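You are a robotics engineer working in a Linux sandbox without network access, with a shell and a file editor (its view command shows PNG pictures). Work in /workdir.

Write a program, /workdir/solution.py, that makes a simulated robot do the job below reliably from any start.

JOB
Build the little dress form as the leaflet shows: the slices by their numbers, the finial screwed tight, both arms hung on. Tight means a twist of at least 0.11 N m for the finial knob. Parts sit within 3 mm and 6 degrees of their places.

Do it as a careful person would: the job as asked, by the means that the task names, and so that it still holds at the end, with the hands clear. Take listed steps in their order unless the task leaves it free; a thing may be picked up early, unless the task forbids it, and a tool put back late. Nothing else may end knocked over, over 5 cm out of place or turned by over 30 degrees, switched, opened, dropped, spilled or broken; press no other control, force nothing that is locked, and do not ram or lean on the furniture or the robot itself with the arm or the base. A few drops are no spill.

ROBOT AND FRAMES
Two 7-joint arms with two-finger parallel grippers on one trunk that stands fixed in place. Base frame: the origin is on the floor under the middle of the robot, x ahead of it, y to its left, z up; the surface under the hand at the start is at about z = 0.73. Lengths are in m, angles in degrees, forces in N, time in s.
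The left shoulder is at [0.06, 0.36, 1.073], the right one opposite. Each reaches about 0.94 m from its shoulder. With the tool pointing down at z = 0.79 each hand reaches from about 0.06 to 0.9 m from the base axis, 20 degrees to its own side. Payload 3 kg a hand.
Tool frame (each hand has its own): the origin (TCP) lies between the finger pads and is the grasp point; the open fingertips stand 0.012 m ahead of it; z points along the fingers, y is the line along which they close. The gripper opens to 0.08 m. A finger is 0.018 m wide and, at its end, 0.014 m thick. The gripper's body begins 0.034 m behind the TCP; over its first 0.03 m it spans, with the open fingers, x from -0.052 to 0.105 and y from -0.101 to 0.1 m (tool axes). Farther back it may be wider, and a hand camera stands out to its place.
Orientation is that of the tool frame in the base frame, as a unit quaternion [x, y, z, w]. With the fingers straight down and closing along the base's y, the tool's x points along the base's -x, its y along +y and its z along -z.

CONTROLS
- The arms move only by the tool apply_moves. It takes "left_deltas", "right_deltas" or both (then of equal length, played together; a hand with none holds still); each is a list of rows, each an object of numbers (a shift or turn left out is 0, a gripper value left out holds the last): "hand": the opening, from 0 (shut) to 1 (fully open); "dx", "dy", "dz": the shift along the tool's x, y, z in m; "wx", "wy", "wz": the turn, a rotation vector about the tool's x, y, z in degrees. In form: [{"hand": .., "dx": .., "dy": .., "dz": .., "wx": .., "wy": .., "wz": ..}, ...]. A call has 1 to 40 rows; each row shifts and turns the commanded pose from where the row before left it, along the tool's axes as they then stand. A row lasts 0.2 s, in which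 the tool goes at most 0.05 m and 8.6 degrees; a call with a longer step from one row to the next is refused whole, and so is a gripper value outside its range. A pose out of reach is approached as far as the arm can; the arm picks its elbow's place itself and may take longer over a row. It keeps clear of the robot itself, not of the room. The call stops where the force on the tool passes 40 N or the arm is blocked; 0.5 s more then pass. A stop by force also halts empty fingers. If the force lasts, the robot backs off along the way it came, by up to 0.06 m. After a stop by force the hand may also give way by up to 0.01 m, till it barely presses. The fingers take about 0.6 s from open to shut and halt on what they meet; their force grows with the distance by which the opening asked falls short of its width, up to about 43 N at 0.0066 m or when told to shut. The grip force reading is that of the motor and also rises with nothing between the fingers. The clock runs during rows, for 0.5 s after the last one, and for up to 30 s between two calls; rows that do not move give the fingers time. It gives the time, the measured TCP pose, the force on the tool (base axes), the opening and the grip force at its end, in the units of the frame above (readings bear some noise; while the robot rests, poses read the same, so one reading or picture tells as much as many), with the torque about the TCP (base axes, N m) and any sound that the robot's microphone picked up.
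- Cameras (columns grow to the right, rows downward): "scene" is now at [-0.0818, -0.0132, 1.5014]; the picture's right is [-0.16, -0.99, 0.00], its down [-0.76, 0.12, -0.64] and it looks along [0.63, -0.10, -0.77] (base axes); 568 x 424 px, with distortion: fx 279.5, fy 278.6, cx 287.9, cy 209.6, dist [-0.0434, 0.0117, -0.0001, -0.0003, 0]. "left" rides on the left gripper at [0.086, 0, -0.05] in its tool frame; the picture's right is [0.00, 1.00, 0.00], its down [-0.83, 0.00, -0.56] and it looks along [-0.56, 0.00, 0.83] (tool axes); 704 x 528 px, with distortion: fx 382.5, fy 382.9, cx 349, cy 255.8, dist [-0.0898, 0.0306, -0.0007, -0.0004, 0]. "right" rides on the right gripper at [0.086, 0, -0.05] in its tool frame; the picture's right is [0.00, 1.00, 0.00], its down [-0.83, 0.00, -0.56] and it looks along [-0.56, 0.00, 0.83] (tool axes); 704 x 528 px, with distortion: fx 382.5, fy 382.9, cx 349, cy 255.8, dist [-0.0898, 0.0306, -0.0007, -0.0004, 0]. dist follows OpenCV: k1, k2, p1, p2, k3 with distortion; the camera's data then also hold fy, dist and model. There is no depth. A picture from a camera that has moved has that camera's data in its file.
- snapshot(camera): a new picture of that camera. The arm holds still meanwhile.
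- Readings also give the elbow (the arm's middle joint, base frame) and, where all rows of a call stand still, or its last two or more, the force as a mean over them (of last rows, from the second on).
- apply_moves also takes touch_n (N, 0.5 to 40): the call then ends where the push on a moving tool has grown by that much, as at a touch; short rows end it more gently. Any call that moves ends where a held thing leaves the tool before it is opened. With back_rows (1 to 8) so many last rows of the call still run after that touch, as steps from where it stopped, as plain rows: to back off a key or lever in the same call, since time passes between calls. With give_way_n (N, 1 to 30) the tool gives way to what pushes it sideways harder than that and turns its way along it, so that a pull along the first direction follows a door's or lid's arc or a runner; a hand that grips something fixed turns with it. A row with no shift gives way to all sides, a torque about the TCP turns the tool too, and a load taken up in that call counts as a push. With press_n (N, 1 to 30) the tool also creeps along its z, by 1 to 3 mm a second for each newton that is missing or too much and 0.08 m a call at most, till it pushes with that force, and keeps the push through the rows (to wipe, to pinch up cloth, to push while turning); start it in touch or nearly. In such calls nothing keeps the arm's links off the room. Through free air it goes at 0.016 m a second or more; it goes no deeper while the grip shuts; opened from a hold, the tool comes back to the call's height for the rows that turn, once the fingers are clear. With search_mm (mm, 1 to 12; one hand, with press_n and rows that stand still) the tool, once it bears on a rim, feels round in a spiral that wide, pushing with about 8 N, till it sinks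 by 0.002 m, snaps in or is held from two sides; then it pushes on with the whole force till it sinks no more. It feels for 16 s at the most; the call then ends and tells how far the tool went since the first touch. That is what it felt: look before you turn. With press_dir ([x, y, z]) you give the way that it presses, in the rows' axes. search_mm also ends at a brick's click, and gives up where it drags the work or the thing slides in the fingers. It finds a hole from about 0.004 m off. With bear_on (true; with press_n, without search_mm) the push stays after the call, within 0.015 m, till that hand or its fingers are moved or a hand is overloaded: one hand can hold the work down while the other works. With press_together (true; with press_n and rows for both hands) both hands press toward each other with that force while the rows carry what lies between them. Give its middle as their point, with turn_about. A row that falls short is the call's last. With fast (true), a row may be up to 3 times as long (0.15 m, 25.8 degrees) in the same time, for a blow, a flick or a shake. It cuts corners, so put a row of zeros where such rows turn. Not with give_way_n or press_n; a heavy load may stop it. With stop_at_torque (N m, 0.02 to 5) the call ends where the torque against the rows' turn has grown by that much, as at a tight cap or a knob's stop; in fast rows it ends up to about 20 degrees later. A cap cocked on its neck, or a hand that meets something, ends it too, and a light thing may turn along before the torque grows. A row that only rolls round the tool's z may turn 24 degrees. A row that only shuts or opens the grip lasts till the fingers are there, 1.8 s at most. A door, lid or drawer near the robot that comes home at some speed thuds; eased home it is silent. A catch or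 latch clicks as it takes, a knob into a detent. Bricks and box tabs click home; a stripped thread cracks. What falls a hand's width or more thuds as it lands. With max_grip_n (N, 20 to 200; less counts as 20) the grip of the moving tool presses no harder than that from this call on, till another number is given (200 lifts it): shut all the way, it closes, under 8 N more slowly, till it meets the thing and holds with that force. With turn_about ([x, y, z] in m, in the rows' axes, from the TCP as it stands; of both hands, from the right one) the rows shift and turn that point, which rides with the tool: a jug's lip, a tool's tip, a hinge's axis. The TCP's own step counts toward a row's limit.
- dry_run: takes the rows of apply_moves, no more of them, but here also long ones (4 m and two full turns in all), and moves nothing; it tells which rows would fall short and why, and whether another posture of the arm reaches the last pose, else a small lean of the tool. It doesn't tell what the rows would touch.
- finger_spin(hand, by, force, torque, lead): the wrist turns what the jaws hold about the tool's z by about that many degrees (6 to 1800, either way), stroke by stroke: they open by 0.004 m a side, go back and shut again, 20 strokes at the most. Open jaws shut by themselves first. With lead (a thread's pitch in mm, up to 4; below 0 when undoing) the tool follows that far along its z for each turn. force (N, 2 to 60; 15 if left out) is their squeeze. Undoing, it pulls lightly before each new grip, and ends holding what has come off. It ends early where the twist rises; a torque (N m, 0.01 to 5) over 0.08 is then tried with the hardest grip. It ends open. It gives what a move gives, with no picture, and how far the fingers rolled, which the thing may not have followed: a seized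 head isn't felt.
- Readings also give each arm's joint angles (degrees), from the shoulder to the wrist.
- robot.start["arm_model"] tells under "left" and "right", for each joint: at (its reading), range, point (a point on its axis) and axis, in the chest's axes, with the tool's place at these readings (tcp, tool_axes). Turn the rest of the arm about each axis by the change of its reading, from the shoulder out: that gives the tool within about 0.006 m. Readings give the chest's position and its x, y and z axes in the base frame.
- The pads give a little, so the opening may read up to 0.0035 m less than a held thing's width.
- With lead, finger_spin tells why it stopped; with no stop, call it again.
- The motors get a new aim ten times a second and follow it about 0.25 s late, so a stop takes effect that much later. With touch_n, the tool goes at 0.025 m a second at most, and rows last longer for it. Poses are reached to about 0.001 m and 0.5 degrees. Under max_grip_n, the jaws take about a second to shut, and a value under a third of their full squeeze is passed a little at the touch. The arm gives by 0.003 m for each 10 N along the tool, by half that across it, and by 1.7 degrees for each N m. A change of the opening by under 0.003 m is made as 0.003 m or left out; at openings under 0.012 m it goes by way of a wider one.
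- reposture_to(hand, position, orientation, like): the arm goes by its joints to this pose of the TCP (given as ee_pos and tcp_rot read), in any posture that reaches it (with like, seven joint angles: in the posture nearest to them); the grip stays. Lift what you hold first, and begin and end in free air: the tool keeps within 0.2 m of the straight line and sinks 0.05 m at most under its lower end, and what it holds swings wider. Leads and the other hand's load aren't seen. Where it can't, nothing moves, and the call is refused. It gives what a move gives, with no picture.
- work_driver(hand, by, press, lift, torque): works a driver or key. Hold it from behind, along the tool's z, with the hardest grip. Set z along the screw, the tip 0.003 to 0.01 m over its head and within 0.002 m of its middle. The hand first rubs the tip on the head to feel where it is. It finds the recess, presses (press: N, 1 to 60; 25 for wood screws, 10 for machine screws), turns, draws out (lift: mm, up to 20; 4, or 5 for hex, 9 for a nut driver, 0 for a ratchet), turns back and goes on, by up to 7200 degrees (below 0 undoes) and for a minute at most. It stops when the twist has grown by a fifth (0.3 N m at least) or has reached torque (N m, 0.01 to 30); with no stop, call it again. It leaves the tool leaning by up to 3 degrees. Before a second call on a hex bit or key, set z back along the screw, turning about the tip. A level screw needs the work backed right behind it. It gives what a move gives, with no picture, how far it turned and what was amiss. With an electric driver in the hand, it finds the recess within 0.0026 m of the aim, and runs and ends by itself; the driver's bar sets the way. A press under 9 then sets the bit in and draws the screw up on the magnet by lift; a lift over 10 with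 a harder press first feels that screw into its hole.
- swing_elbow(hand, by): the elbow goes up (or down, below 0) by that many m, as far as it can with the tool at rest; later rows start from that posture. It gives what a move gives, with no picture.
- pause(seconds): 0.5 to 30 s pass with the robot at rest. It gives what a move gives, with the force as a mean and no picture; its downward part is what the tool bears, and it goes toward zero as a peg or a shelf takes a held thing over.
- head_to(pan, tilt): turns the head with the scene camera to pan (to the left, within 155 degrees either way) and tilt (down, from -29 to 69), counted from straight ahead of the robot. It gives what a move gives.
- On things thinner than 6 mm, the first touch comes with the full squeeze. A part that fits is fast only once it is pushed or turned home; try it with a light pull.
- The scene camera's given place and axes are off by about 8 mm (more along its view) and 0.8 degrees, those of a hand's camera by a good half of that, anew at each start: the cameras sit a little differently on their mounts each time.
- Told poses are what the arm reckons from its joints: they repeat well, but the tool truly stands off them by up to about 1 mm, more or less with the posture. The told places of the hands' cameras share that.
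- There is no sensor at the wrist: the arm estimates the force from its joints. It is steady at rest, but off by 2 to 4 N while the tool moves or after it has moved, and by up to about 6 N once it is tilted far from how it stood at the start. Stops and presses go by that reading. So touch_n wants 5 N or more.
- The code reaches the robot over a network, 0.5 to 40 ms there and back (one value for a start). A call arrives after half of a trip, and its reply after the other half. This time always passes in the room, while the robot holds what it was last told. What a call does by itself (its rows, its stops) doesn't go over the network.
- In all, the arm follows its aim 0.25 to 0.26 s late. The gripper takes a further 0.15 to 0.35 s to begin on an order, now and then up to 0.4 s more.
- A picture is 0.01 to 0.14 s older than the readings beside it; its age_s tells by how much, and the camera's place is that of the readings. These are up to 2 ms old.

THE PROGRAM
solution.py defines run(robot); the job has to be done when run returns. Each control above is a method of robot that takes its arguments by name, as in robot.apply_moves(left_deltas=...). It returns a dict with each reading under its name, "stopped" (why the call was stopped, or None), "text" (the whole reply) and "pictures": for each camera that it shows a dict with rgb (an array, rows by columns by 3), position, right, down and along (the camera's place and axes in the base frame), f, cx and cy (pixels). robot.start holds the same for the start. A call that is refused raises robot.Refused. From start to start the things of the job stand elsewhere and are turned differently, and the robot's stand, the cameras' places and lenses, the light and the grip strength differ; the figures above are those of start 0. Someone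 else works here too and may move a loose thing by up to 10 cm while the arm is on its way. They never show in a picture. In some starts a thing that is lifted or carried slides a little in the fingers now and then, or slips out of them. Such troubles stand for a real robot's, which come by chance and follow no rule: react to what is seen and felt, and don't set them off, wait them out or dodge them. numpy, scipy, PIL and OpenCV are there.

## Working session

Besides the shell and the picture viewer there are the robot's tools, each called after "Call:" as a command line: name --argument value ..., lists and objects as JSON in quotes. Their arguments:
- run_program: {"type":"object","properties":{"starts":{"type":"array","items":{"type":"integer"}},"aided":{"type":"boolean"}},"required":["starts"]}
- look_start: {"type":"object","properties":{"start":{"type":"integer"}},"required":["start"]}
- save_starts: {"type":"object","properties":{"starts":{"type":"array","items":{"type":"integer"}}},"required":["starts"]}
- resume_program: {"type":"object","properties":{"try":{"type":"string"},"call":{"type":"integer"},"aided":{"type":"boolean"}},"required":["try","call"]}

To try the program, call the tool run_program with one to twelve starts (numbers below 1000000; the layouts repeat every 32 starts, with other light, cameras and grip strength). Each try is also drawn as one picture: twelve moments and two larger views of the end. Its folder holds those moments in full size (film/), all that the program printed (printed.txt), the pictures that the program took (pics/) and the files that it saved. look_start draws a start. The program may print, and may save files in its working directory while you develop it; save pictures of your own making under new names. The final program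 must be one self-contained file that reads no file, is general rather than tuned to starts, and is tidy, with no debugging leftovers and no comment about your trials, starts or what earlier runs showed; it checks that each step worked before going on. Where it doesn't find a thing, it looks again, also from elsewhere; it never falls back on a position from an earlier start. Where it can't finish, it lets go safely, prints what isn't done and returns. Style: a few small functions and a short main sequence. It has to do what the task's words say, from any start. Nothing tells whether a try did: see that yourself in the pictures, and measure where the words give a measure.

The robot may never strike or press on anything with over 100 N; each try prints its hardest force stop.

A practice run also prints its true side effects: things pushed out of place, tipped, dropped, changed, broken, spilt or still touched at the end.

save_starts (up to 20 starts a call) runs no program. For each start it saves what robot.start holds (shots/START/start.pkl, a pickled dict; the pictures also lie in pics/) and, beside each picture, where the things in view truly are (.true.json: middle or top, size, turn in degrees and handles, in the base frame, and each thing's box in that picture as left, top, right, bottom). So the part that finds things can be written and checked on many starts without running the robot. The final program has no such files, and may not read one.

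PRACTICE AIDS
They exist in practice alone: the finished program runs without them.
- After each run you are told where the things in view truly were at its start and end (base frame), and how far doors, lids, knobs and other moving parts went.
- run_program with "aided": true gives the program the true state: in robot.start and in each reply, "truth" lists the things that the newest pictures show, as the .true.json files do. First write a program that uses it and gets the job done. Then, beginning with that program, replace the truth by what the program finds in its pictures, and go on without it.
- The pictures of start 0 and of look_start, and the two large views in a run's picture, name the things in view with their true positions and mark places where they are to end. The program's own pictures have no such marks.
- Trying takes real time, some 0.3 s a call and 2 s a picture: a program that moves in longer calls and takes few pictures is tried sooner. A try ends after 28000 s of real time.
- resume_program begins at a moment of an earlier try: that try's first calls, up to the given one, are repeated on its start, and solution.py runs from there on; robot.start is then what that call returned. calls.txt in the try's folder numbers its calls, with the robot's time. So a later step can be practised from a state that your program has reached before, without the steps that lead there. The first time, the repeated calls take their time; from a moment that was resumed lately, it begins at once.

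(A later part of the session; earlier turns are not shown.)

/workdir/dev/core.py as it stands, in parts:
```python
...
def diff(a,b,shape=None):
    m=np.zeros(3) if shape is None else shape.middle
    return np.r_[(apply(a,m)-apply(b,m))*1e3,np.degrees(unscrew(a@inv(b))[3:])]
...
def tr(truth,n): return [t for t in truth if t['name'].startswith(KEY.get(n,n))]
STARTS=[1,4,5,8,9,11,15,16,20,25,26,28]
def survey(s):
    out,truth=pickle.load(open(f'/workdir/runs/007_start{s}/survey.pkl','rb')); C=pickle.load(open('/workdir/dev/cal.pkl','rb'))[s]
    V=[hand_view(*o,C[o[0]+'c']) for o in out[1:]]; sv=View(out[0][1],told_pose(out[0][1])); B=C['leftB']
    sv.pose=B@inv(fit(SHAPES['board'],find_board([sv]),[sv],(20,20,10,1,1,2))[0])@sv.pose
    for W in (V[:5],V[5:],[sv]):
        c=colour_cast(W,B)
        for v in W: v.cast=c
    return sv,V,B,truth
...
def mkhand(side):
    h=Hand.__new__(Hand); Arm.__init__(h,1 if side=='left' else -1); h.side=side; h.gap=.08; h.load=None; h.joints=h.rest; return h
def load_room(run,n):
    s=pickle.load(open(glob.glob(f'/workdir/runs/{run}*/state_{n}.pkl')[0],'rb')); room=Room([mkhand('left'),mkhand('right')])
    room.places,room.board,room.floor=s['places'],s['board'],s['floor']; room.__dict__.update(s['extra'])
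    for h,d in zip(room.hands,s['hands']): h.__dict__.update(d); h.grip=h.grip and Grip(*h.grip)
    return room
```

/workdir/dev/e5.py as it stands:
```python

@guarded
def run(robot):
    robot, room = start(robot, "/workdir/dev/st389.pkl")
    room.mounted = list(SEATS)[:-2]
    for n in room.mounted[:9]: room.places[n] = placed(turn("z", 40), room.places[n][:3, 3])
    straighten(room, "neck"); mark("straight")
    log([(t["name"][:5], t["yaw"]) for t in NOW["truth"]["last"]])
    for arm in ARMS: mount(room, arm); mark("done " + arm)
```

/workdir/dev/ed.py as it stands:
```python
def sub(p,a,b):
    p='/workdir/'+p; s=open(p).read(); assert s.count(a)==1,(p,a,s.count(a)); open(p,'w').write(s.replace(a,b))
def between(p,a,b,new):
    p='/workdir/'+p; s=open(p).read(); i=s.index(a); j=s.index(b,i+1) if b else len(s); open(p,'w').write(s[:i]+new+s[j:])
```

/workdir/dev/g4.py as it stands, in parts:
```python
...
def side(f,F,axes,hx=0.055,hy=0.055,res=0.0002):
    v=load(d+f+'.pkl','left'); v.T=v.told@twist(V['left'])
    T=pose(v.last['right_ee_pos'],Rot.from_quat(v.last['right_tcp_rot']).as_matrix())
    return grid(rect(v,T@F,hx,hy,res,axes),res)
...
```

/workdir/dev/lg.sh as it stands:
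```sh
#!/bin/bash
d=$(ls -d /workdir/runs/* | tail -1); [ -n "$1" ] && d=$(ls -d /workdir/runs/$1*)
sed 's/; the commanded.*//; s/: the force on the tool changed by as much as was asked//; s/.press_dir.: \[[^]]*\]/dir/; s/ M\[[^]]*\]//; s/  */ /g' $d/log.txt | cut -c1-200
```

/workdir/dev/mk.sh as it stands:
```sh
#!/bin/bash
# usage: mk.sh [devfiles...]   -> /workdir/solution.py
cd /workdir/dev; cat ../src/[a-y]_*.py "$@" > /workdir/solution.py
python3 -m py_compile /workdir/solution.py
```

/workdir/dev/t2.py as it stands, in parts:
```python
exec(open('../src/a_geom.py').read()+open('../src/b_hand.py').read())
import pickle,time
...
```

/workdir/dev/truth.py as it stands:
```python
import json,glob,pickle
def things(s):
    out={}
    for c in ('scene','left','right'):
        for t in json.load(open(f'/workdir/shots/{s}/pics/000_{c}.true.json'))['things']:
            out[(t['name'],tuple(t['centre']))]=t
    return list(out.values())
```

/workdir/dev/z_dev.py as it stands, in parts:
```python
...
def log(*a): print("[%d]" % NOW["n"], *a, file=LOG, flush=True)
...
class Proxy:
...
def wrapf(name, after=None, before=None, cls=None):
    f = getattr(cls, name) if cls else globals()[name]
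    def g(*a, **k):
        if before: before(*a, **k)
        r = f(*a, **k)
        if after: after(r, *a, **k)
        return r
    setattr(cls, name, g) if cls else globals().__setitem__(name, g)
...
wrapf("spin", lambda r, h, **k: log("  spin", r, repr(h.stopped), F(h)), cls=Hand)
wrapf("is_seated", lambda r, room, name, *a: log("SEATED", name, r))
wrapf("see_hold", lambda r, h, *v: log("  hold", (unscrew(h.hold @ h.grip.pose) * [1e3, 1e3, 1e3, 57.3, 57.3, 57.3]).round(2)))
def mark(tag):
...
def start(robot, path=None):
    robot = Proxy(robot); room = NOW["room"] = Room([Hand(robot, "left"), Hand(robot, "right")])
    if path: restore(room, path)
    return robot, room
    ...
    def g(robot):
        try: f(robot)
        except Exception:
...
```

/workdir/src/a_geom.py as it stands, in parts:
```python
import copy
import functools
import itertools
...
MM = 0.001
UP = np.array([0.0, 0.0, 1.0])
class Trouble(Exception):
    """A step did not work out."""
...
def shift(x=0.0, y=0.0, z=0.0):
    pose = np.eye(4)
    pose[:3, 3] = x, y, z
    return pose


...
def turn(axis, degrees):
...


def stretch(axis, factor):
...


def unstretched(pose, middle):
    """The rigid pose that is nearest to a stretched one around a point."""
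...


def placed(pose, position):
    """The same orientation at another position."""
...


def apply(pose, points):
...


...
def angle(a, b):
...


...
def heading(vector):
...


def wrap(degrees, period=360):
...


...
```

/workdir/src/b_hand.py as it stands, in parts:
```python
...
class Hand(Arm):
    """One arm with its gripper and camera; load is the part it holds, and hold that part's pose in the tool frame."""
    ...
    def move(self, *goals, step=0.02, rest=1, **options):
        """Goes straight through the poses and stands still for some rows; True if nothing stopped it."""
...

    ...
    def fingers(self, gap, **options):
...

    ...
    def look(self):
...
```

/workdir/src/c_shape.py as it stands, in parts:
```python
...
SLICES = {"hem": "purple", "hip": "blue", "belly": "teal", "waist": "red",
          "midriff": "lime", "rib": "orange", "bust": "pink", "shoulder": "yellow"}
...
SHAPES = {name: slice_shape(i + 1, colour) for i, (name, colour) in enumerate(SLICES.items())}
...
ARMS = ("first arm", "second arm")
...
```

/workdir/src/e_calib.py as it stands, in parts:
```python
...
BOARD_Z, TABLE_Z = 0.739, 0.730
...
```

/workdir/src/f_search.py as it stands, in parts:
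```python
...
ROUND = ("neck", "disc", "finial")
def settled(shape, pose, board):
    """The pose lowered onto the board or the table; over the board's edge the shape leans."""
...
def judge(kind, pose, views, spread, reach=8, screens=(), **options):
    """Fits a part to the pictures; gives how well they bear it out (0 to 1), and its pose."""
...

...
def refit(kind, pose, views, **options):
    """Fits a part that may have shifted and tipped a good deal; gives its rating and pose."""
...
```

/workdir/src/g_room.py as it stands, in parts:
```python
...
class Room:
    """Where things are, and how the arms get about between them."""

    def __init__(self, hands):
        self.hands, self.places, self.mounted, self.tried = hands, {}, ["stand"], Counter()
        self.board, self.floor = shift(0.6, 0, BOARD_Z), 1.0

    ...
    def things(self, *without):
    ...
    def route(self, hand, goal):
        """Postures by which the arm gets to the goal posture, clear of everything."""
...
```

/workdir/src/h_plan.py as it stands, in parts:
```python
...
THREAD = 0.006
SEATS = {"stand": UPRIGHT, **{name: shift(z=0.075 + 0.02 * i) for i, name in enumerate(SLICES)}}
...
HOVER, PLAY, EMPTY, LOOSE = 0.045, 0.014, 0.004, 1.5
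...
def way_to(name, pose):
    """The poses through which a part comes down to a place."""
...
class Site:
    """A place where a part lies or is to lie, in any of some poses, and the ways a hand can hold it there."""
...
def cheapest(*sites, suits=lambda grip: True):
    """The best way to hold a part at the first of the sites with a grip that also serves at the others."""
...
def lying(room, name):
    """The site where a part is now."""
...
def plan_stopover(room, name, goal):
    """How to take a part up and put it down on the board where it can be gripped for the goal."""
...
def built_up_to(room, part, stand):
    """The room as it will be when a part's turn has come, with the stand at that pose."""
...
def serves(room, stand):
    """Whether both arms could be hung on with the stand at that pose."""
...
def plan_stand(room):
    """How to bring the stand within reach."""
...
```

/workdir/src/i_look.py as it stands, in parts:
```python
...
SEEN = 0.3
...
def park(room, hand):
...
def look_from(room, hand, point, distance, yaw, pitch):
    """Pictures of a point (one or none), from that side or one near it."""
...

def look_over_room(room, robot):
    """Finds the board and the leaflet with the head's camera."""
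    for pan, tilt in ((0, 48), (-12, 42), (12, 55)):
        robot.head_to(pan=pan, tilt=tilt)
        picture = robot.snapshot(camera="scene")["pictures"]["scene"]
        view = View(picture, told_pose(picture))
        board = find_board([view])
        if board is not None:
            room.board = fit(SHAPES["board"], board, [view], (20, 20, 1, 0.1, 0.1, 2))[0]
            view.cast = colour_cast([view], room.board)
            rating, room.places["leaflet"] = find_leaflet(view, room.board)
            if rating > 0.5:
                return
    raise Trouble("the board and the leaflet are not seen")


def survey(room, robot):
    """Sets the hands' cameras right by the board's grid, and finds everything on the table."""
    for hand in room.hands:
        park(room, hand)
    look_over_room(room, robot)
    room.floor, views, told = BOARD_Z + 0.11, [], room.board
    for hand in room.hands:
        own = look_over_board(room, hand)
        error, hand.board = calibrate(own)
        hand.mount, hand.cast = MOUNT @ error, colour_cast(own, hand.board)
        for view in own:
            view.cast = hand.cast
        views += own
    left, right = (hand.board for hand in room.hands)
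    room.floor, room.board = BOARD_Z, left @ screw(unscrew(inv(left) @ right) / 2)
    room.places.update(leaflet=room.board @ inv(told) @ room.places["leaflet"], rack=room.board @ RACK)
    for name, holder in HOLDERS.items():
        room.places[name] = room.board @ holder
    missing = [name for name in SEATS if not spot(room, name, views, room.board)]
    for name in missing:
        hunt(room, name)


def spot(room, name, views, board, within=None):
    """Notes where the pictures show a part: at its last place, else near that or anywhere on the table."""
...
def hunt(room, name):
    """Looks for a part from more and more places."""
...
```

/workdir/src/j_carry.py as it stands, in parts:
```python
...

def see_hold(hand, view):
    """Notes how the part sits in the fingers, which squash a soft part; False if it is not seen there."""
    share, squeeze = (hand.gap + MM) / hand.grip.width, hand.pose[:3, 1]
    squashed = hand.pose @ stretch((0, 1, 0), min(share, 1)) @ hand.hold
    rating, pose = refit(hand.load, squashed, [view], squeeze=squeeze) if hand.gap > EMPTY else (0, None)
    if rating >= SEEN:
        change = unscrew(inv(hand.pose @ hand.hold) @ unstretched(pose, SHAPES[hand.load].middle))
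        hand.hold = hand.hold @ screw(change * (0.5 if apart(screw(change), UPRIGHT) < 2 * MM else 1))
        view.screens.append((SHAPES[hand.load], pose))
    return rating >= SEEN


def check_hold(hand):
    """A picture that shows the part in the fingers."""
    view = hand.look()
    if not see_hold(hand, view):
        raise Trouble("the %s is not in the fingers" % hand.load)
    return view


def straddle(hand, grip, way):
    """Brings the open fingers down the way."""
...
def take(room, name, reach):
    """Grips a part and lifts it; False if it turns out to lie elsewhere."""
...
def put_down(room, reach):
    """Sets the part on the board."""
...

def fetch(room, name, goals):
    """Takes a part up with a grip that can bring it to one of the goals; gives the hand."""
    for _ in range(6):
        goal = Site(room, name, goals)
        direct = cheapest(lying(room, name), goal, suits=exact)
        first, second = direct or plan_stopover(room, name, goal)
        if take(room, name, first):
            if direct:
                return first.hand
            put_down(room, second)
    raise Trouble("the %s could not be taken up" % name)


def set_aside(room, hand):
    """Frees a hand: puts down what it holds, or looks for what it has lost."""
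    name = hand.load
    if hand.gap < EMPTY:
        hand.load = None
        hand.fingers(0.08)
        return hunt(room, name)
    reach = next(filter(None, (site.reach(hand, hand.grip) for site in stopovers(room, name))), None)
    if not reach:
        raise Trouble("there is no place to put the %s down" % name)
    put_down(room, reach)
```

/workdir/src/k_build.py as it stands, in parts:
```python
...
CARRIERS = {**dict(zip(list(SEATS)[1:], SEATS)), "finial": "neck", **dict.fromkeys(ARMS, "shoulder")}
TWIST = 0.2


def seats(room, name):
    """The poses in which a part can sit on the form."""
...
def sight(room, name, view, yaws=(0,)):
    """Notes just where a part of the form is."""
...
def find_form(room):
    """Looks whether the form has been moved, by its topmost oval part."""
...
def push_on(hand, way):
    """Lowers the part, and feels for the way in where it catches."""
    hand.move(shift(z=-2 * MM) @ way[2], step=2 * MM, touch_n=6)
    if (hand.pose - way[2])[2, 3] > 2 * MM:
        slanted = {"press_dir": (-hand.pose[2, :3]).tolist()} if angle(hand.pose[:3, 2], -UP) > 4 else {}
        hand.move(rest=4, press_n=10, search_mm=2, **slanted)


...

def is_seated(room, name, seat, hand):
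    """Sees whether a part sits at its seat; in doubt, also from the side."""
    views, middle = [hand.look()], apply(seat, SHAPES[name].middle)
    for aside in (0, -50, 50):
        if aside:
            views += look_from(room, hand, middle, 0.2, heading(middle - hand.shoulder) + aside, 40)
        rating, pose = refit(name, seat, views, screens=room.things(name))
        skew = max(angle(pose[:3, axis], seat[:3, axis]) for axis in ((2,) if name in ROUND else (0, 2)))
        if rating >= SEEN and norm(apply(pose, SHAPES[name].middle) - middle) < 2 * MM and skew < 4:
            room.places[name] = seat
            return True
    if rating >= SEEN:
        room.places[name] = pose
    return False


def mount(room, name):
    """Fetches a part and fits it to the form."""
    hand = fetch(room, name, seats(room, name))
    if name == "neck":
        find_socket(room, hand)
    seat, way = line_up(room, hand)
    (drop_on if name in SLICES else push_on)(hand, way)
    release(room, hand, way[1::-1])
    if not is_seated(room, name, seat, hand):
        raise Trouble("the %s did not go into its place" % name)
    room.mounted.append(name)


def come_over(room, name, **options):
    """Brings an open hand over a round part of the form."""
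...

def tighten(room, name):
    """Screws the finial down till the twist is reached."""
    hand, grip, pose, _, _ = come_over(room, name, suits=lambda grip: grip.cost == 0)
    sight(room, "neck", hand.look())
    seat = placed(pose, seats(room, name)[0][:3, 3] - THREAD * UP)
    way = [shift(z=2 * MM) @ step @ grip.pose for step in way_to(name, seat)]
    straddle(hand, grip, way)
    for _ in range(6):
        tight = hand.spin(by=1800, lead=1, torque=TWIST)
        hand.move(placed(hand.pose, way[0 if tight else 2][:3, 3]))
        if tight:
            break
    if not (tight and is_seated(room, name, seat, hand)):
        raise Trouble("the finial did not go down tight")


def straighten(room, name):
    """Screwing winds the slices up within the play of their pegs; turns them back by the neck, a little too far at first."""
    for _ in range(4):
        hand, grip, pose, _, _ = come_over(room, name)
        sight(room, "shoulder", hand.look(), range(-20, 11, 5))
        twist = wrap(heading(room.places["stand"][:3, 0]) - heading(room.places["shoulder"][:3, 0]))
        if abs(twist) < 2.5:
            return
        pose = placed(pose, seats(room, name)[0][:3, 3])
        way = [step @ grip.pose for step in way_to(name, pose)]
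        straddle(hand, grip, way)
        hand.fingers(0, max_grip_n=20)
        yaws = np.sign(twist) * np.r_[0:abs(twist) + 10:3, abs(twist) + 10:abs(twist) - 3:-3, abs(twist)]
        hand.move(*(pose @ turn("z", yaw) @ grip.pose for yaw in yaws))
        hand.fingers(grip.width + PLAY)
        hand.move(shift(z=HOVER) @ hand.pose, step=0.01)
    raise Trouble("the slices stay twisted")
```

View /workdir/dev/m.png

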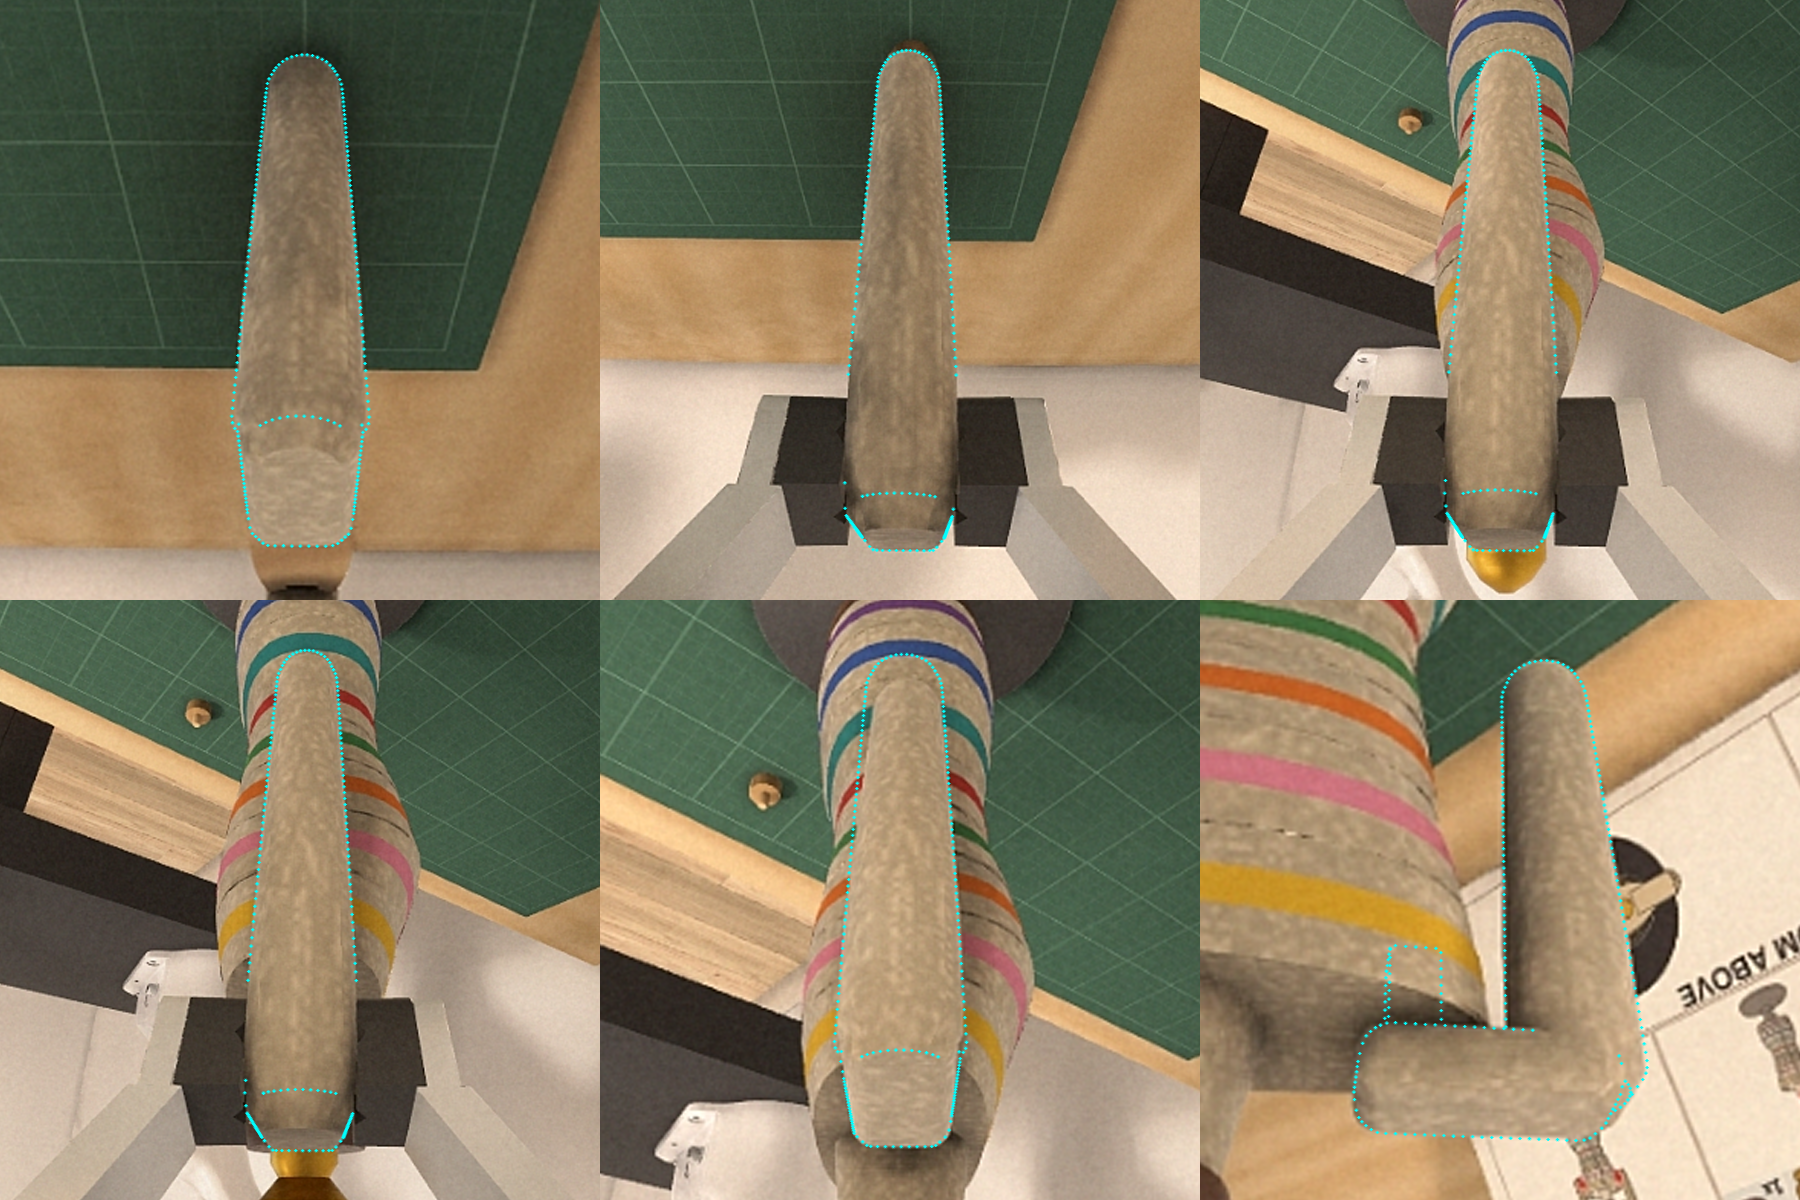

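```bash
cd /workdir/dev; cat > /tmp/e.py <<'E'
import sys; sys.path.insert(0,'/workdir/dev')
from ed import *
between('src/j_carry.py','def see_hold','def check_hold','''def see_hold(hand, view):
    """Notes how the part sits in the fingers, which squash a soft part; False if it is not seen there."""
    if hand.gap < EMPTY:
        return False
    squashed = hand.pose @ stretch((0, 1, 0), np.clip((hand.gap + MM) / hand.grip.width, 0.7, 1)) @ hand.hold
    steady = judge(hand.load, squashed, [view], (0.5, 0.5, 0.5, 1, 1, 1), 5, squeeze=hand.pose[:3, 1])
    slid = refit(hand.load, squashed, [view], squeeze=hand.pose[:3, 1])
    rating, pose = slid if slid[0] > steady[0] + 0.05 else steady
    if rating >= SEEN:
        hand.hold = inv(hand.pose) @ unstretched(pose, SHAPES[hand.load].middle)
        view.screens.append((SHAPES[hand.load], pose))
    return rating >= SEEN


''')
between('src/k_build.py','def is_seated','def mount','''def is_seated(room, name, seat, hand):
    """Sees whether a part sits at its seat: from above, and in doubt from the side, as an arm needs it."""
    views, middle = [], apply(seat, SHAPES[name].middle)
    outward = heading(middle - hand.shoulder)
    broadside = outward + wrap(heading(seat[:3, 1]) - outward, 180)
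    for yaw in (None, broadside, outward)[name in ARMS:]:
        views += [hand.look()] if yaw is None else look_from(room, hand, middle, 0.2, yaw, 40)
        rating, pose = refit(name, seat, views, screens=room.things(name)) if views else (0, None)
        if rating >= SEEN:
            skew = max(angle(pose[:3, axis], seat[:3, axis]) for axis in ((2,) if name in ROUND else (0, 2)))
            if norm(pose[:3, 3] - seat[:3, 3]) < 2 * MM and skew < 5:
                room.places[name] = seat
                return True
            room.places[name] = pose
    return False


''')
sub('src/k_build.py','np.r_[0:abs(twist) + 10:3, abs(twist) + 10:abs(twist) - 3:-3, abs(twist)]','np.r_[0:abs(twist) + 15:3, abs(twist) + np.r_[15:-1:-3, 3]]')
sub('src/k_build.py','''def mount(room, name):
    """Fetches a part and fits it to the form."""
''','''def mount(room, name):
    """Fetches a part and fits it to the form."""
    if name not in room.places:
        hunt(room, name)
''')
sub('src/i_look.py','def survey(room, robot):','def survey(room):')
sub('src/i_look.py','look_over_room(room, robot)\n    room.floor','look_over_room(room)\n    room.floor')
sub('src/i_look.py','def look_over_room(room, robot):','def look_over_room(room):')
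sub('src/i_look.py','''        robot.head_to(pan=pan, tilt=tilt)
        picture = robot.snapshot''','''        room.robot.head_to(pan=pan, tilt=tilt)
        picture = room.robot.snapshot''')
sub('src/g_room.py','''    def __init__(self, hands):
        self.hands, self.places, self.mounted, self.tried = hands, {}, ["stand"], Counter()
''','''    def __init__(self, robot):
        self.robot, self.hands = robot, [Hand(robot, "left"), Hand(robot, "right")]
        self.places, self.mounted, self.tried = {}, [], Counter()
''')
sub('dev/z_dev.py','Room([Hand(robot, "left"), Hand(robot, "right")])','Room(robot)')
sub('dev/z_dev.py','''wrapf("is_seated",''','''wrapf("push_on", lambda r, h, way: log("HEIGHT", ((h.pose - way[2])[:3, 3] * 1e3).round(1)))
wrapf("drop_on", lambda r, h, way: log("HEIGHT", ((h.pose - way[2])[:3, 3] * 1e3).round(1)))
wrapf("is_seated",''')
sub('dev/core.py',"room=Room([mkhand('left'),mkhand('right')])","room=mkroom()")
sub('dev/core.py',"def load_room","def mkroom():\n    R=Room.__new__(Room); R.hands=[mkhand('left'),mkhand('right')]; R.places,R.mounted,R.tried={},[],Counter(); return R\ndef load_room")
sub('dev/core.py',"def survey(s):","def old_survey(s):")
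E
python3 /tmp/e.py
cat > ../src/l_main.py <<'E'


# ---------------------------------------------------------------- the job

def place_stand(room):
    """Has a close look at the stand, and moves it if the arms could not be hung on where it is."""
    for _ in range(4):
        top = apply(room.places["stand"], SEATS["hem"][:3, 3])
        hand = min(room.hands, key=lambda hand: norm(top - hand.shoulder))
        if not spot(room, "stand", look_from(room, hand, top, 0.17, heading(top - hand.shoulder), 55), hand.board, 0.15):
            hunt(room, "stand")
        elif serves(room, room.places["stand"]):
            room.mounted.append("stand")
            return
        else:
            move_part(room, "stand", *plan_stand(room))
    raise Trouble("the stand could not be brought within reach")


def make_room(room):
    """Moves the parts away that the growing form would leave no grip on."""
    for name in list(SEATS)[1:]:
        for _ in range(3):
            future = built_up_to(room, name, room.places["stand"])
            if not cheapest(lying(future, name)):
                move_part(room, name, *plan_stopover(room, name, Site(future, name, seats(future, name))))


def free_hands(room):
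    for hand in room.hands:
        if hand.load:
            set_aside(room, hand)
        hand.fingers(0.08)


def persist(room, step):
    """Does a step; after trouble, frees the hands, looks at the form and starts the step afresh."""
    for attempt in range(ATTEMPTS):
        try:
            if attempt:
                free_hands(room)
            if attempt and room.mounted:
                find_form(room)
            return step(room)
        except (Trouble, room.robot.Refused) as trouble:
            print("Trouble:", trouble)
    raise Trouble("no attempt worked")


def stand_clear(room):
    free_hands(room)
    for hand in room.hands:
        park(room, hand)


def mounting(*names):
    return {"mounting the " + name: functools.partial(mount, name=name) for name in names}


ATTEMPTS = 6
STEPS = {"finding the parts": survey, "placing the stand": place_stand, "making room around the stand": make_room,
         **mounting(*SLICES, "neck", "disc", "finial"), "tightening the finial": tighten,
         "straightening the slices": straighten, **mounting(*ARMS)}


def run(robot):
    room, undone = Room(robot), list(STEPS)
    with contextlib.suppress(Trouble):
        while undone:
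            persist(room, STEPS[undone[0]])
            undone.pop(0)
    with contextlib.suppress(Trouble):
        persist(room, stand_clear)
    print("Not done: " + ", ".join(undone) if undone else "The dress form is built.")
E
cat > /tmp/e.py <<'E'
import sys; sys.path.insert(0,'/workdir/dev')
from ed import *
sub('src/a_geom.py','import copy\n','import contextlib\nimport copy\n')
between('src/j_carry.py','def fetch','def set_aside','''def move_part(room, name, start, goal):
    if take(room, name, start):
        put_down(room, goal)


def fetch(room, name, goals):
    """Takes a part up with a grip that can bring it to one of the goals; gives the hand."""
    for _ in range(6):
        goal = Site(room, name, goals)
        direct = cheapest(lying(room, name), goal, suits=exact)
        if not direct:
            move_part(room, name, *plan_stopover(room, name, goal))
        elif take(room, name, direct[0]):
            return direct[0].hand
    raise Trouble("the %s could not be taken up" % name)


''')
sub('src/k_build.py','''def tighten(room, name):
    """Screws the finial down till the twist is reached."""
    hand, grip, pose, _, _ = come_over(room, name, suits=lambda grip: grip.cost == 0)
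    sight(room, "neck", hand.look())
    seat = placed(pose, seats(room, name)[0][:3, 3] - THREAD * UP)
    way = [shift(z=2 * MM) @ step @ grip.pose for step in way_to(name, seat)]''','''def tighten(room):
    """Screws the finial down till the twist is reached."""
    hand, grip, pose, _, _ = come_over(room, "finial", suits=lambda grip: grip.cost == 0)
    sight(room, "neck", hand.look())
    seat = placed(pose, seats(room, "finial")[0][:3, 3] - THREAD * UP)
    way = [shift(z=2 * MM) @ step @ grip.pose for step in way_to("finial", seat)]''')
sub('src/k_build.py','is_seated(room, name, seat, hand)):','is_seated(room, "finial", seat, hand)):')
sub('src/k_build.py','def straighten(room, name):','def straighten(room):')
sub('src/k_build.py','come_over(room, name)\n','come_over(room, "neck")\n')
sub('src/k_build.py','''        pose = placed(pose, seats(room, name)[0][:3, 3])
        way = [step @ grip.pose for step in way_to(name, pose)]
        straddle(hand, grip, way)
''','''        pose = placed(pose, seats(room, "neck")[0][:3, 3])
        straddle(hand, grip, [step @ grip.pose for step in way_to("neck", pose)])
''')
sub('dev/e5.py','straighten(room, "neck")','straighten(room)')
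E
python3 /tmp/e.py; ./mk.sh z_dev.py e5.py
```

```text
(no output)
```

Call:
resume_program --try "022_start0" --call 389 --aided true

```text
start 0: the program ran to its end; ended at 779 s after 17 calls; force stops 0; side effects: none; picture: runs/025_start0/film.png
truly, at the start (base frame, m): dress form stand middle [0.596, -0.096, 0.78], turned 40.0 degrees; hem slice middle [0.623, -0.276, 0.753], turned -39.0 degrees; hip slice middle [0.463, 0.282, 0.753], turned 21.0 degrees; belly slice middle [0.55, -0.446, 0.753], turned 95.0 degrees; waist slice middle [0.712, 0.051, 0.753], turned 111.0 degrees; midriff slice middle [0.505, -0.322, 0.753], turned -78.0 degrees; rib slice middle [0.697, 0.18, 0.753], turned 104.0 degrees; bust slice middle [0.554, 0.1, 0.753], turned 158.0 degrees; shoulder slice middle [0.434, -0.504, 0.754], turned 157.0 degrees; form neck middle [0.442, -0.236, 0.759], turned 100.0 degrees; neck disc middle [0.46, -0.11, 0.749], turned -90.0 degrees; form arm middle [0.675, -0.515, 0.797], turned -90.0 degrees; form arm middle [0.675, -0.415, 0.797], turned 90.0 degrees; finial knob middle [0.382, -0.011, 0.741], turned -176.0 degrees; dress form leaflet middle [0.895, -0.084, 0.863], turned -88.0 degrees; green work board middle [0.575, -0.11, 0.782], turned -90.0 degrees
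truly, at the end (base frame, m): dress form stand middle [0.596, -0.096, 0.78], turned 40.0 degrees; hem slice middle [0.595, -0.095, 0.828], turned 41.0 degrees; hip slice middle [0.594, -0.095, 0.848], turned 39.0 degrees; belly slice middle [0.594, -0.095, 0.868], turned 38.0 degrees; waist slice middle [0.595, -0.097, 0.888], turned 39.0 degrees; midriff slice middle [0.596, -0.099, 0.908], turned 40.0 degrees; rib slice middle [0.597, -0.099, 0.927], turned 41.0 degrees; bust slice middle [0.597, -0.099, 0.947], turned 42.0 degrees; shoulder slice middle [0.595, -0.096, 0.968], turned 41.0 degrees; form neck middle [0.595, -0.096, 0.993], turned 129.0 degrees; neck disc middle [0.595, -0.096, 1.002], turned -98.0 degrees; form arm middle [0.675, -0.514, 0.797], turned -90.0 degrees; form arm middle [0.675, -0.415, 0.797], turned 90.0 degrees; finial knob middle [0.595, -0.096, 1.019], turned 69.0 degrees; green work board middle [0.575, -0.11, 0.782], turned -90.0 degrees; dress form leaflet middle [0.895, -0.084, 0.863], turned -88.0 degrees
EXC Trouble('the shoulder is not seen on the form') call 406
```

```bash
cd /workdir/dev; ./lg.sh | grep -v "judge shoulder 0.[01]\|travel\|fingers\|move . {}" | head -120
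```

```text
[394] judge shoulder 0.48 [-1.3 -1.77 0.03 0.04 0. 4.5 ] T [ 0. 0.1 -0. ] yaw -0.5 tilt 0.0/0
[394] judge shoulder 0.48 [-1.29 -1.77 0.08 0.04 0. -0.41] T [0.1 0.1 0. ] yaw -0.4 tilt 0.0/0
[397] move l {'touch_n': 8} err [ 0.08 0.63 -0.37 -0.19 0.02 -0.11] F[ 3.2 -0.7 0.3] gap 43.0/0
[406] Traceback (most recent call last):
 File "solution.py", line 1578, in g
 try: f(robot)
 ~^^^^^^^
 File "solution.py", line 1589, in run
 straighten(room); mark("straight")
 ~~~~~~~~~~^^^^^^
 File "solution.py", line 1410, in straighten
 sight(room, "shoulder", hand.look(), range(-20, 11, 5))
 ~~~~~^^^^^^^^^^^^^^^^^^^^^^^^^^^^^^^^^^^^^^^^^^^^^^^^^^
 File "solution.py", line 1275, in sight
 raise Trouble("the %s is not seen on the form" % name)
<run_path>.Trouble: the shoulder is not seen on the form
```

```bash
cd /workdir/dev; cat > /tmp/e.py <<'E'
import sys; sys.path.insert(0,'/workdir/dev')
from ed import *
sub('src/k_build.py','range(-20, 11, 5))','range(-20, 21, 5))')
sub('src/k_build.py','''        hand.fingers(grip.width + PLAY)
        hand.move(shift(z=HOVER)''','''        room.places["shoulder"] = room.places["shoulder"] @ turn("z", twist)
        hand.fingers(grip.width + PLAY)
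        hand.move(shift(z=HOVER)''')
E
python3 /tmp/e.py; ./mk.sh z_dev.py e5.py
```

```text
(no output)
```

Call:
resume_program --try "022_start0" --call 389 --aided true

```text
start 0: the program ran to its end; ended at 918 s after 79 calls; force stops 0; side effects: none; picture: runs/026_start0/film.png
truly, at the start (base frame, m): dress form stand middle [0.596, -0.096, 0.78], turned 40.0 degrees; hem slice middle [0.623, -0.276, 0.753], turned -39.0 degrees; hip slice middle [0.463, 0.282, 0.753], turned 21.0 degrees; belly slice middle [0.55, -0.446, 0.753], turned 95.0 degrees; waist slice middle [0.712, 0.051, 0.753], turned 111.0 degrees; midriff slice middle [0.505, -0.322, 0.753], turned -78.0 degrees; rib slice middle [0.697, 0.18, 0.753], turned 104.0 degrees; bust slice middle [0.554, 0.1, 0.753], turned 158.0 degrees; shoulder slice middle [0.434, -0.504, 0.754], turned 157.0 degrees; form neck middle [0.442, -0.236, 0.759], turned 100.0 degrees; neck disc middle [0.46, -0.11, 0.749], turned -90.0 degrees; form arm middle [0.675, -0.515, 0.797], turned -90.0 degrees; form arm middle [0.675, -0.415, 0.797], turned 90.0 degrees; finial knob middle [0.382, -0.011, 0.741], turned -176.0 degrees; dress form leaflet middle [0.895, -0.084, 0.863], turned -88.0 degrees; green work board middle [0.575, -0.11, 0.782], turned -90.0 degrees
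truly, at the end (base frame, m): dress form stand middle [0.596, -0.096, 0.78], turned 40.0 degrees; hem slice middle [0.595, -0.095, 0.828], turned 41.0 degrees; hip slice middle [0.595, -0.095, 0.848], turned 40.0 degrees; belly slice middle [0.595, -0.095, 0.868], turned 39.0 degrees; waist slice middle [0.596, -0.096, 0.888], turned 41.0 degrees; midriff slice middle [0.598, -0.098, 0.908], turned 42.0 degrees; rib slice middle [0.599, -0.098, 0.927], turned 43.0 degrees; bust slice middle [0.598, -0.098, 0.947], turned 44.0 degrees; shoulder slice middle [0.596, -0.095, 0.968], turned 44.0 degrees; form neck middle [0.595, -0.095, 0.993], turned 134.0 degrees; neck disc middle [0.595, -0.095, 1.002], turned -93.0 degrees; form arm middle [0.56, -0.13, 0.936], turned -136.0 degrees; form arm middle [0.631, -0.061, 0.936], turned 44.0 degrees; finial knob middle [0.595, -0.095, 1.019], turned 74.0 degrees; green work board middle [0.575, -0.11, 0.782], turned -90.0 degrees; dress form leaflet middle [0.895, -0.084, 0.863], turned -88.0 degrees
```

```bash
cd /workdir/dev; ./lg.sh | grep -v "judge shoulder 0.[01]\|travel\|fingers\|move . {}" | head -120
```

```text
[394] judge shoulder 0.45 [-1.23 -1.7 0.05 0.04 0.01 4.51] T [ 0.1 0.1 -0. ] yaw -0.5 tilt 0.0/0
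[394] judge shoulder 0.45 [-1.21 -1.71 0.1 0.05 0.01 -0.38] T [0.1 0.1 0. ] yaw -0.4 tilt 0.0/0
[397] move l {'touch_n': 8} err [ 0.06 0.55 0.16 0.08 0.01 -0.07] F[ 2.6 -1.1 1.5] gap 43.0/0
[406] judge shoulder 0.38 [-0.55 0.14 -0.12 0. -0.02 0.64] T [-0.3 0.4 -0.1] yaw -0.4 tilt 0.0/0
[406] judge shoulder 0.37 [-0.55 0.07 -0.12 0. -0.02 -4.24] T [-0.3 0.3 -0.1] yaw -0.2 tilt 0.0/0
[406] MARK straight real 62
[406] [('dress', 40.0), ('hem s', 41.0), ('hip s', 40.0), ('belly', 39.0), ('waist', 39.0), ('midri', 41.0), ('rib s', 42.0), ('bust ', 42.0), ('shoul', 41.0), ('form ', 129.0), ('neck ', -98.0), ('fo
[406] TAKE first arm right w22 tilt -22 cost 0.98
[413] judge first arm 0.73 [ 0.83 -1.39 -0.51 -1.86 0.02 0.05] T [ 0.5 -0.9 -0.8] yaw 0.1 tilt 3.9/3
[416] move r {'touch_n': 8} err [ 0.31 0.09 -0.16 0.18 0.19 -0.02] F[2.1 1.1 1.4] gap 34.8/0
[420] judge first arm 0.70 [ 0.76 0.54 -0.5 1.32 -0.65 -0.48] T [ 0.8 -1.1 -0.7] yaw 0.5 tilt 3.1/2
[420] refit first arm 0.71 s 0.838 [ 0.8 1.58 -0.46 1.3 -0.66 -0.52] T [ 0.8 -0.1 -0.7] yaw 0.5 tilt 3.1/2
[420] hold [-0.6 0.12 0.37 -0.49 1.05 0.82]
[425] judge first arm 0.53 [ 0.37 0.24 -0.02 0.17 -0.17 -0.19] T [-0.2 -0.7 -0.8] yaw -0.1 tilt 1.4/2
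[425] refit first arm 0.53 s 0.839 [ 0.93 0.71 0.07 -0.03 0.09 -0.27] T [ 0.3 -0.2 -0.7] yaw -0.2 tilt 1.1/2
[425] hold [-0.36 0.1 0.28 -0.4 1.29 0.99]
[425] judge shoulder 0.58 [ 0.83 -0.43 0.44 0. -0. 0.56] T [ 0.5 -0.1 0.3] yaw 0.2 tilt 0.0/0
[428] judge first arm 0.53 [ 0.2 0.07 0.07 -0.06 0.12 -0.05] T [ 0.1 -0.7 -0.6] yaw 0.2 tilt 0.2/1
[428] refit first arm 0.52 s 0.834 [ 1.05 0.81 0.22 -0.08 0.17 -0.14] T [ 1. 0. -0.5] yaw 0.1 tilt 0.3/1
[428] hold [-0.11 0.12 0.12 -0.35 1.16 1.02]
[430] apply_moves stopped in row 13 (right hand)
[430] move r {'touch_n': 6} err [ 0.28 0.44 5.13 -0.23 -0.02 -0.13] F[ 2.3 -0.3 1.1] gap 16.8/26
[431] apply_moves the right tool went since the first touch: [0.0025, 0.0025, -0.0029]
[431] move r {'press_n': 10, 'search_mm': 2, dir} err [ 0. 0. 0. 0. -0. 0.] F[5.2 1.7 8. ] gap 16.8/26
[431] HEIGHT [ 2.4 3.1 -0.7]
[438] refit first arm 0.69 s 1.000 [-1.95 0.39 -0.64 -1.8 2.15 1.69] T [ 0.7 -0.6 -0.9] yaw -0.1 tilt 2.8/3
[438] SEATED first arm True
[438] MARK done first arm real 214
[438] TAKE second arm right w22 tilt -22 cost 0.84
[444] judge second arm 0.81 [-0.41 0.51 -0.48 1.78 0.55 -0.31] T [ 0.4 0.1 -1. ] yaw -0.1 tilt 3.7/3
[447] move r {'touch_n': 8} err [ 0.14 0.66 0.22 -0.14 -0.2 0.17] F[ 0.7 -1.2 1.3] gap 36.0/0
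[451] judge second arm 0.71 [-0.1 -0.09 -0.22 0.11 0.14 -0.07] T [-0.6 -0.1 -1.1] yaw -0.1 tilt 3.7/3
[451] refit second arm 0.73 s 0.851 [-0.19 0.09 -0.04 -0.81 0.32 0.2 ] T [-0.7 0. -0.9] yaw 0.2 tilt 2.8/3
[451] hold [ 0.82 0.14 0.04 -0.07 -0.26 0.24]
[456] judge second arm 0.59 [-0.02 -0.08 0.09 -0.25 0.07 -0.19] T [-0.1 0.8 -1.2] yaw -0.3 tilt 0.3/0
[456] refit second arm 0.56 s 0.835 [-0.24 -0.29 0.15 -0.32 0.12 -0.3 ] T [-0.3 0.6 -1.1] yaw -0.4 tilt 0.2/0
[456] hold [ 0.69 0.18 -0.04 0.13 -0.04 0.37]
[456] judge shoulder 0.62 [-0.65 0.41 0.38 0. 0. 1.95] T [-0.1 -0.6 0.7] yaw -0.9 tilt 0.0/0
[459] judge second arm 0.59 [-0.06 -0.03 0.12 -0.22 0.11 -0.18] T [-0.1 0.4 -0.9] yaw -0.0 tilt 0.5/1
[459] refit second arm 0.56 s 0.838 [-0.07 -0.06 0.2 -0.42 0.27 -0.33] T [-0.1 0.4 -0.8] yaw -0.2 tilt 0.7/1
[459] hold [ 0.55 0.26 -0.15 0.28 0.19 0.51]
[461] apply_moves stopped in row 11 (right hand)
[461] move r {'touch_n': 6} err [ 0.22 -0.27 6.57 -0.09 0.04 -0.22] F[ 2.7 0. -1. ] gap 16.8/27
[462] apply_moves the right tool went since the first touch: [-0.0009, 0.0001, -0.0033]
[462] move r {'press_n': 10, 'search_mm': 2, dir} err [ 0. 0. 0. 0. 0. -0.] F[ 1.2 -3.3 6.7] gap 16.8/27
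[462] HEIGHT [-1. -0.8 -1.5]
[468] refit second arm 0.75 s 1.000 [ 3.04 1.46 -0.06 1.39 -2.34 0.88] T [0.3 0.2 0. ] yaw 0.0 tilt 2.7/3
[468] SEATED second arm True
[468] MARK done second arm real 375
```

```bash
cd /workdir/dev; cat > /tmp/e.py <<'E'
import sys; sys.path.insert(0,'/workdir/dev')
from ed import *
sub('src/k_build.py','''    """Lowers the part, and feels for the way in where it catches."""''','''    """Lowers the part, and feels for the way in if it stops on the rim."""''')
sub('src/k_build.py','(hand.pose - way[2])[2, 3] > 2 * MM:','(hand.pose - way[2])[2, 3] > RIMS[hand.load]:')
sub('src/k_build.py','TWIST = 0.2\n','RIMS = {"neck": 3 * MM, "disc": 8 * MM, "finial": 1.5 * MM, **dict.fromkeys(ARMS, 11 * MM)}\nTWIST = 0.2\n')
sub('src/l_main.py','**mounting(*ARMS)}','**mounting(*ARMS), "straightening the form": straighten}')
E
python3 /tmp/e.py
cat > e_full.py <<'E'

_init = Room.__init__
def _i(s, robot): _init(s, robot); NOW["room"] = s
Room.__init__ = _i
def _p(room, step): log("STEP", [k for k, v in STEPS.items() if v is step], "t %.0f" % NOW["t"])
wrapf("persist", lambda r, room, step: mark("done"), _p)
_print = print
def print(*a, **k):
    if "file" not in k: log("PRINT", *a)
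    if "file" in k or not str(a[0]).startswith("Trouble"): _print(*a, **k)
_run = run
@guarded
def run(robot): _run(Proxy(robot))
E
./mk.sh z_dev.py e_full.py; df -h /workdir | tail -1; du -sh ../runs
cat > t15.py <<'E'
from core import *
from truth import things
def room_of(s,rng):
    T=things(s); R=mkroom(); b=tr(T,'board')[0]
    B=shift(*b['centre'][:2],BOARD_Z)@turn('z',wrap(b['yaw'],90)); R.board=B; R.floor=BOARD_Z
    lf=tr(T,'leaflet'); R.places['leaflet']=shift(*lf[0]['centre'][:2],TABLE_Z)@turn('z',wrap(lf[0]['yaw'],90)) if lf else B@shift(.31,0,-.009)
    R.places['rack']=B@shift(.1,-.355)@turn('z',90)
    for i,a in enumerate(ARMS): R.places[a]=R.places['rack']@turn('z',180*i)@shift(.037,0,.095)
    for n in ['stand']+list(SLICES)+['neck','disc','finial']:
        t=tr(T,n)
        if not t: continue
        t=t[0]; rest=turn('y',t['tilt']) if t['tilt']>60 else np.eye(4)
        R.places[n]=settled(SHAPES[n],shift(*t['centre'])@turn('z',rng.uniform(0,360) if t['tilt']>60 else t['yaw'])@rest@shift(*-SHAPES[n].middle),B)
    R.places['disc']=B@shift(-.115,0,.0085)
    return R
def desc(r): 
    z=(r.pose@r.grip.pose); return '%s w%.0f t%.0f'%(r.hand.side[0],r.grip.width*1e3,np.degrees(np.arcsin(z[2,0])))
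def carry(R,r,g,n):
    h=r.hand; R.route(h,r.joints); h.joints=r.joints; h.load=n; h.hold=inv(r.grip.pose); h.gap=r.grip.width
    try: R.route(h,g.joints); h.load=None; h.gap=.08; R.places[n]=g.pose; h.joints=g.joints; R.route(h,h.rest)
    finally: h.joints=h.rest; h.load=None; h.gap=.08
if __name__=='__main__':
  for s in [int(a) for a in sys.argv[1:]] or range(32):
    R=room_of(s,np.random.default_rng(s)); o=[]; t0=time.time(); S=R.places['stand']
    if not serves(R,S):
        try: r=plan_stand(R); g=r[1].pose; o.append('STAND %s %s'%(diff(g,S)[[0,1,5]].round(),desc(r[0]))); carry(R,*r,'stand'); S=g
        except Trouble as e: o.append(str(e))
    for n in list(SEATS)[1:]:
        if n not in R.places: o.append(n+' unseen'); continue
        F=built_up_to(R,n,S)
        try:
            if not cheapest(lying(F,n)):
                r=plan_stopover(R,n,Site(F,n,seats(F,n))); o.append('PRE %s %s'%(n,desc(r[0]))); carry(R,*r,n)
        except Trouble as e: o.append('PRE %s FAIL %s'%(n,e))
    for n in list(SEATS)[1:]:
        if n in R.places:
          try:
            d=''; G=Site(R,n,seats(R,n)); r=cheapest(lying(R,n),G,suits=exact)
            if not r:
                r=plan_stopover(R,n,G); d=desc(r[0])+' => '; carry(R,*r,n); r=cheapest(lying(R,n),G,suits=exact)
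            carry(R,*r,n); d+=desc(r[0])
            if '=>' in d: o.append('%s %s'%(n[:4],d))
          except Trouble as e: o.append('%s FAIL %s'%(n,e))
        R.places[n]=S@SEATS[n]
        if n=='finial' and not cheapest(lying(R,n),suits=lambda g:g.cost==0): o.append('NO SPIN')
        if n in('finial',ARMS[1]) and not cheapest(lying(R,'neck')): o.append('NO NECK')
    print(s,'%.0fs'%(time.time()-t0),' | '.join(o),flush=True)
E
(python3 t15.py $(seq 0 15) > o1.txt 2>&1 &  python3 t15.py $(seq 16 31) > o2.txt 2>&1; wait); cat o1.txt o2.txt
```

```text
/dev/vda        252G  2.6G   79G   4% /
831M	../runs
0 15s 
1 23s 
2 16s STAND [-49. -13.   0.] l w55 t-0
3 18s STAND [-26. -18. -25.] l w55 t-0
4 15s wais l w11 t20 => r w38 t-0
5 21s STAND [-44. -28.  50.] l w55 t-0
6 22s STAND [-11.  14.  25.] l w55 t-0 | PRE finial l w22 t10
7 18s 
8 16s STAND [-81.  12.   0.] r w55 t-0
9 18s STAND [-125.  -80.   25.] r w55 t-30
10 16s STAND [-68. -18.  -0.] l w55 t-0 | hem r w11 t-0 => r w38 t-0
11 20s bell r w11 t-20 => l w38 t-0
12 16s STAND [-81. -67.   0.] r w55 t-0
13 17s STAND [-40. -12.   0.] l w55 t-0 | bell r w52 t-0 => r w38 t-0
14 22s fini l w29 t45 => l w22 t28
15 18s bell r w11 t-0 => l w38 t-0
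16 18s PRE neck l w30 t-0
17 17s bell r w11 t-0 => r w38 t-0
18 16s PRE neck r w30 t-0
19 14s 
20 20s PRE finial r w29 t15
21 18s STAND [-54.   0.  25.] l w55 t-0
22 17s 
23 16s STAND [ -48. -135.    0.] l w55 t-0
24 16s 
25 16s PRE finial FAIL no grip is found for the finial | wais l w11 t-4 => l w38 t-0 | finial FAIL no grip is found for the finial
26 17s STAND [-25. -31.  25.] l w55 t-0
27 16s bell r w11 t-0 => l w38 t-0
28 14s STAND [-111.  -33.   25.] l w38 t-20
29 16s 
30 15s STAND [-59. -17.   0.] r w55 t-0
31 15s 
```

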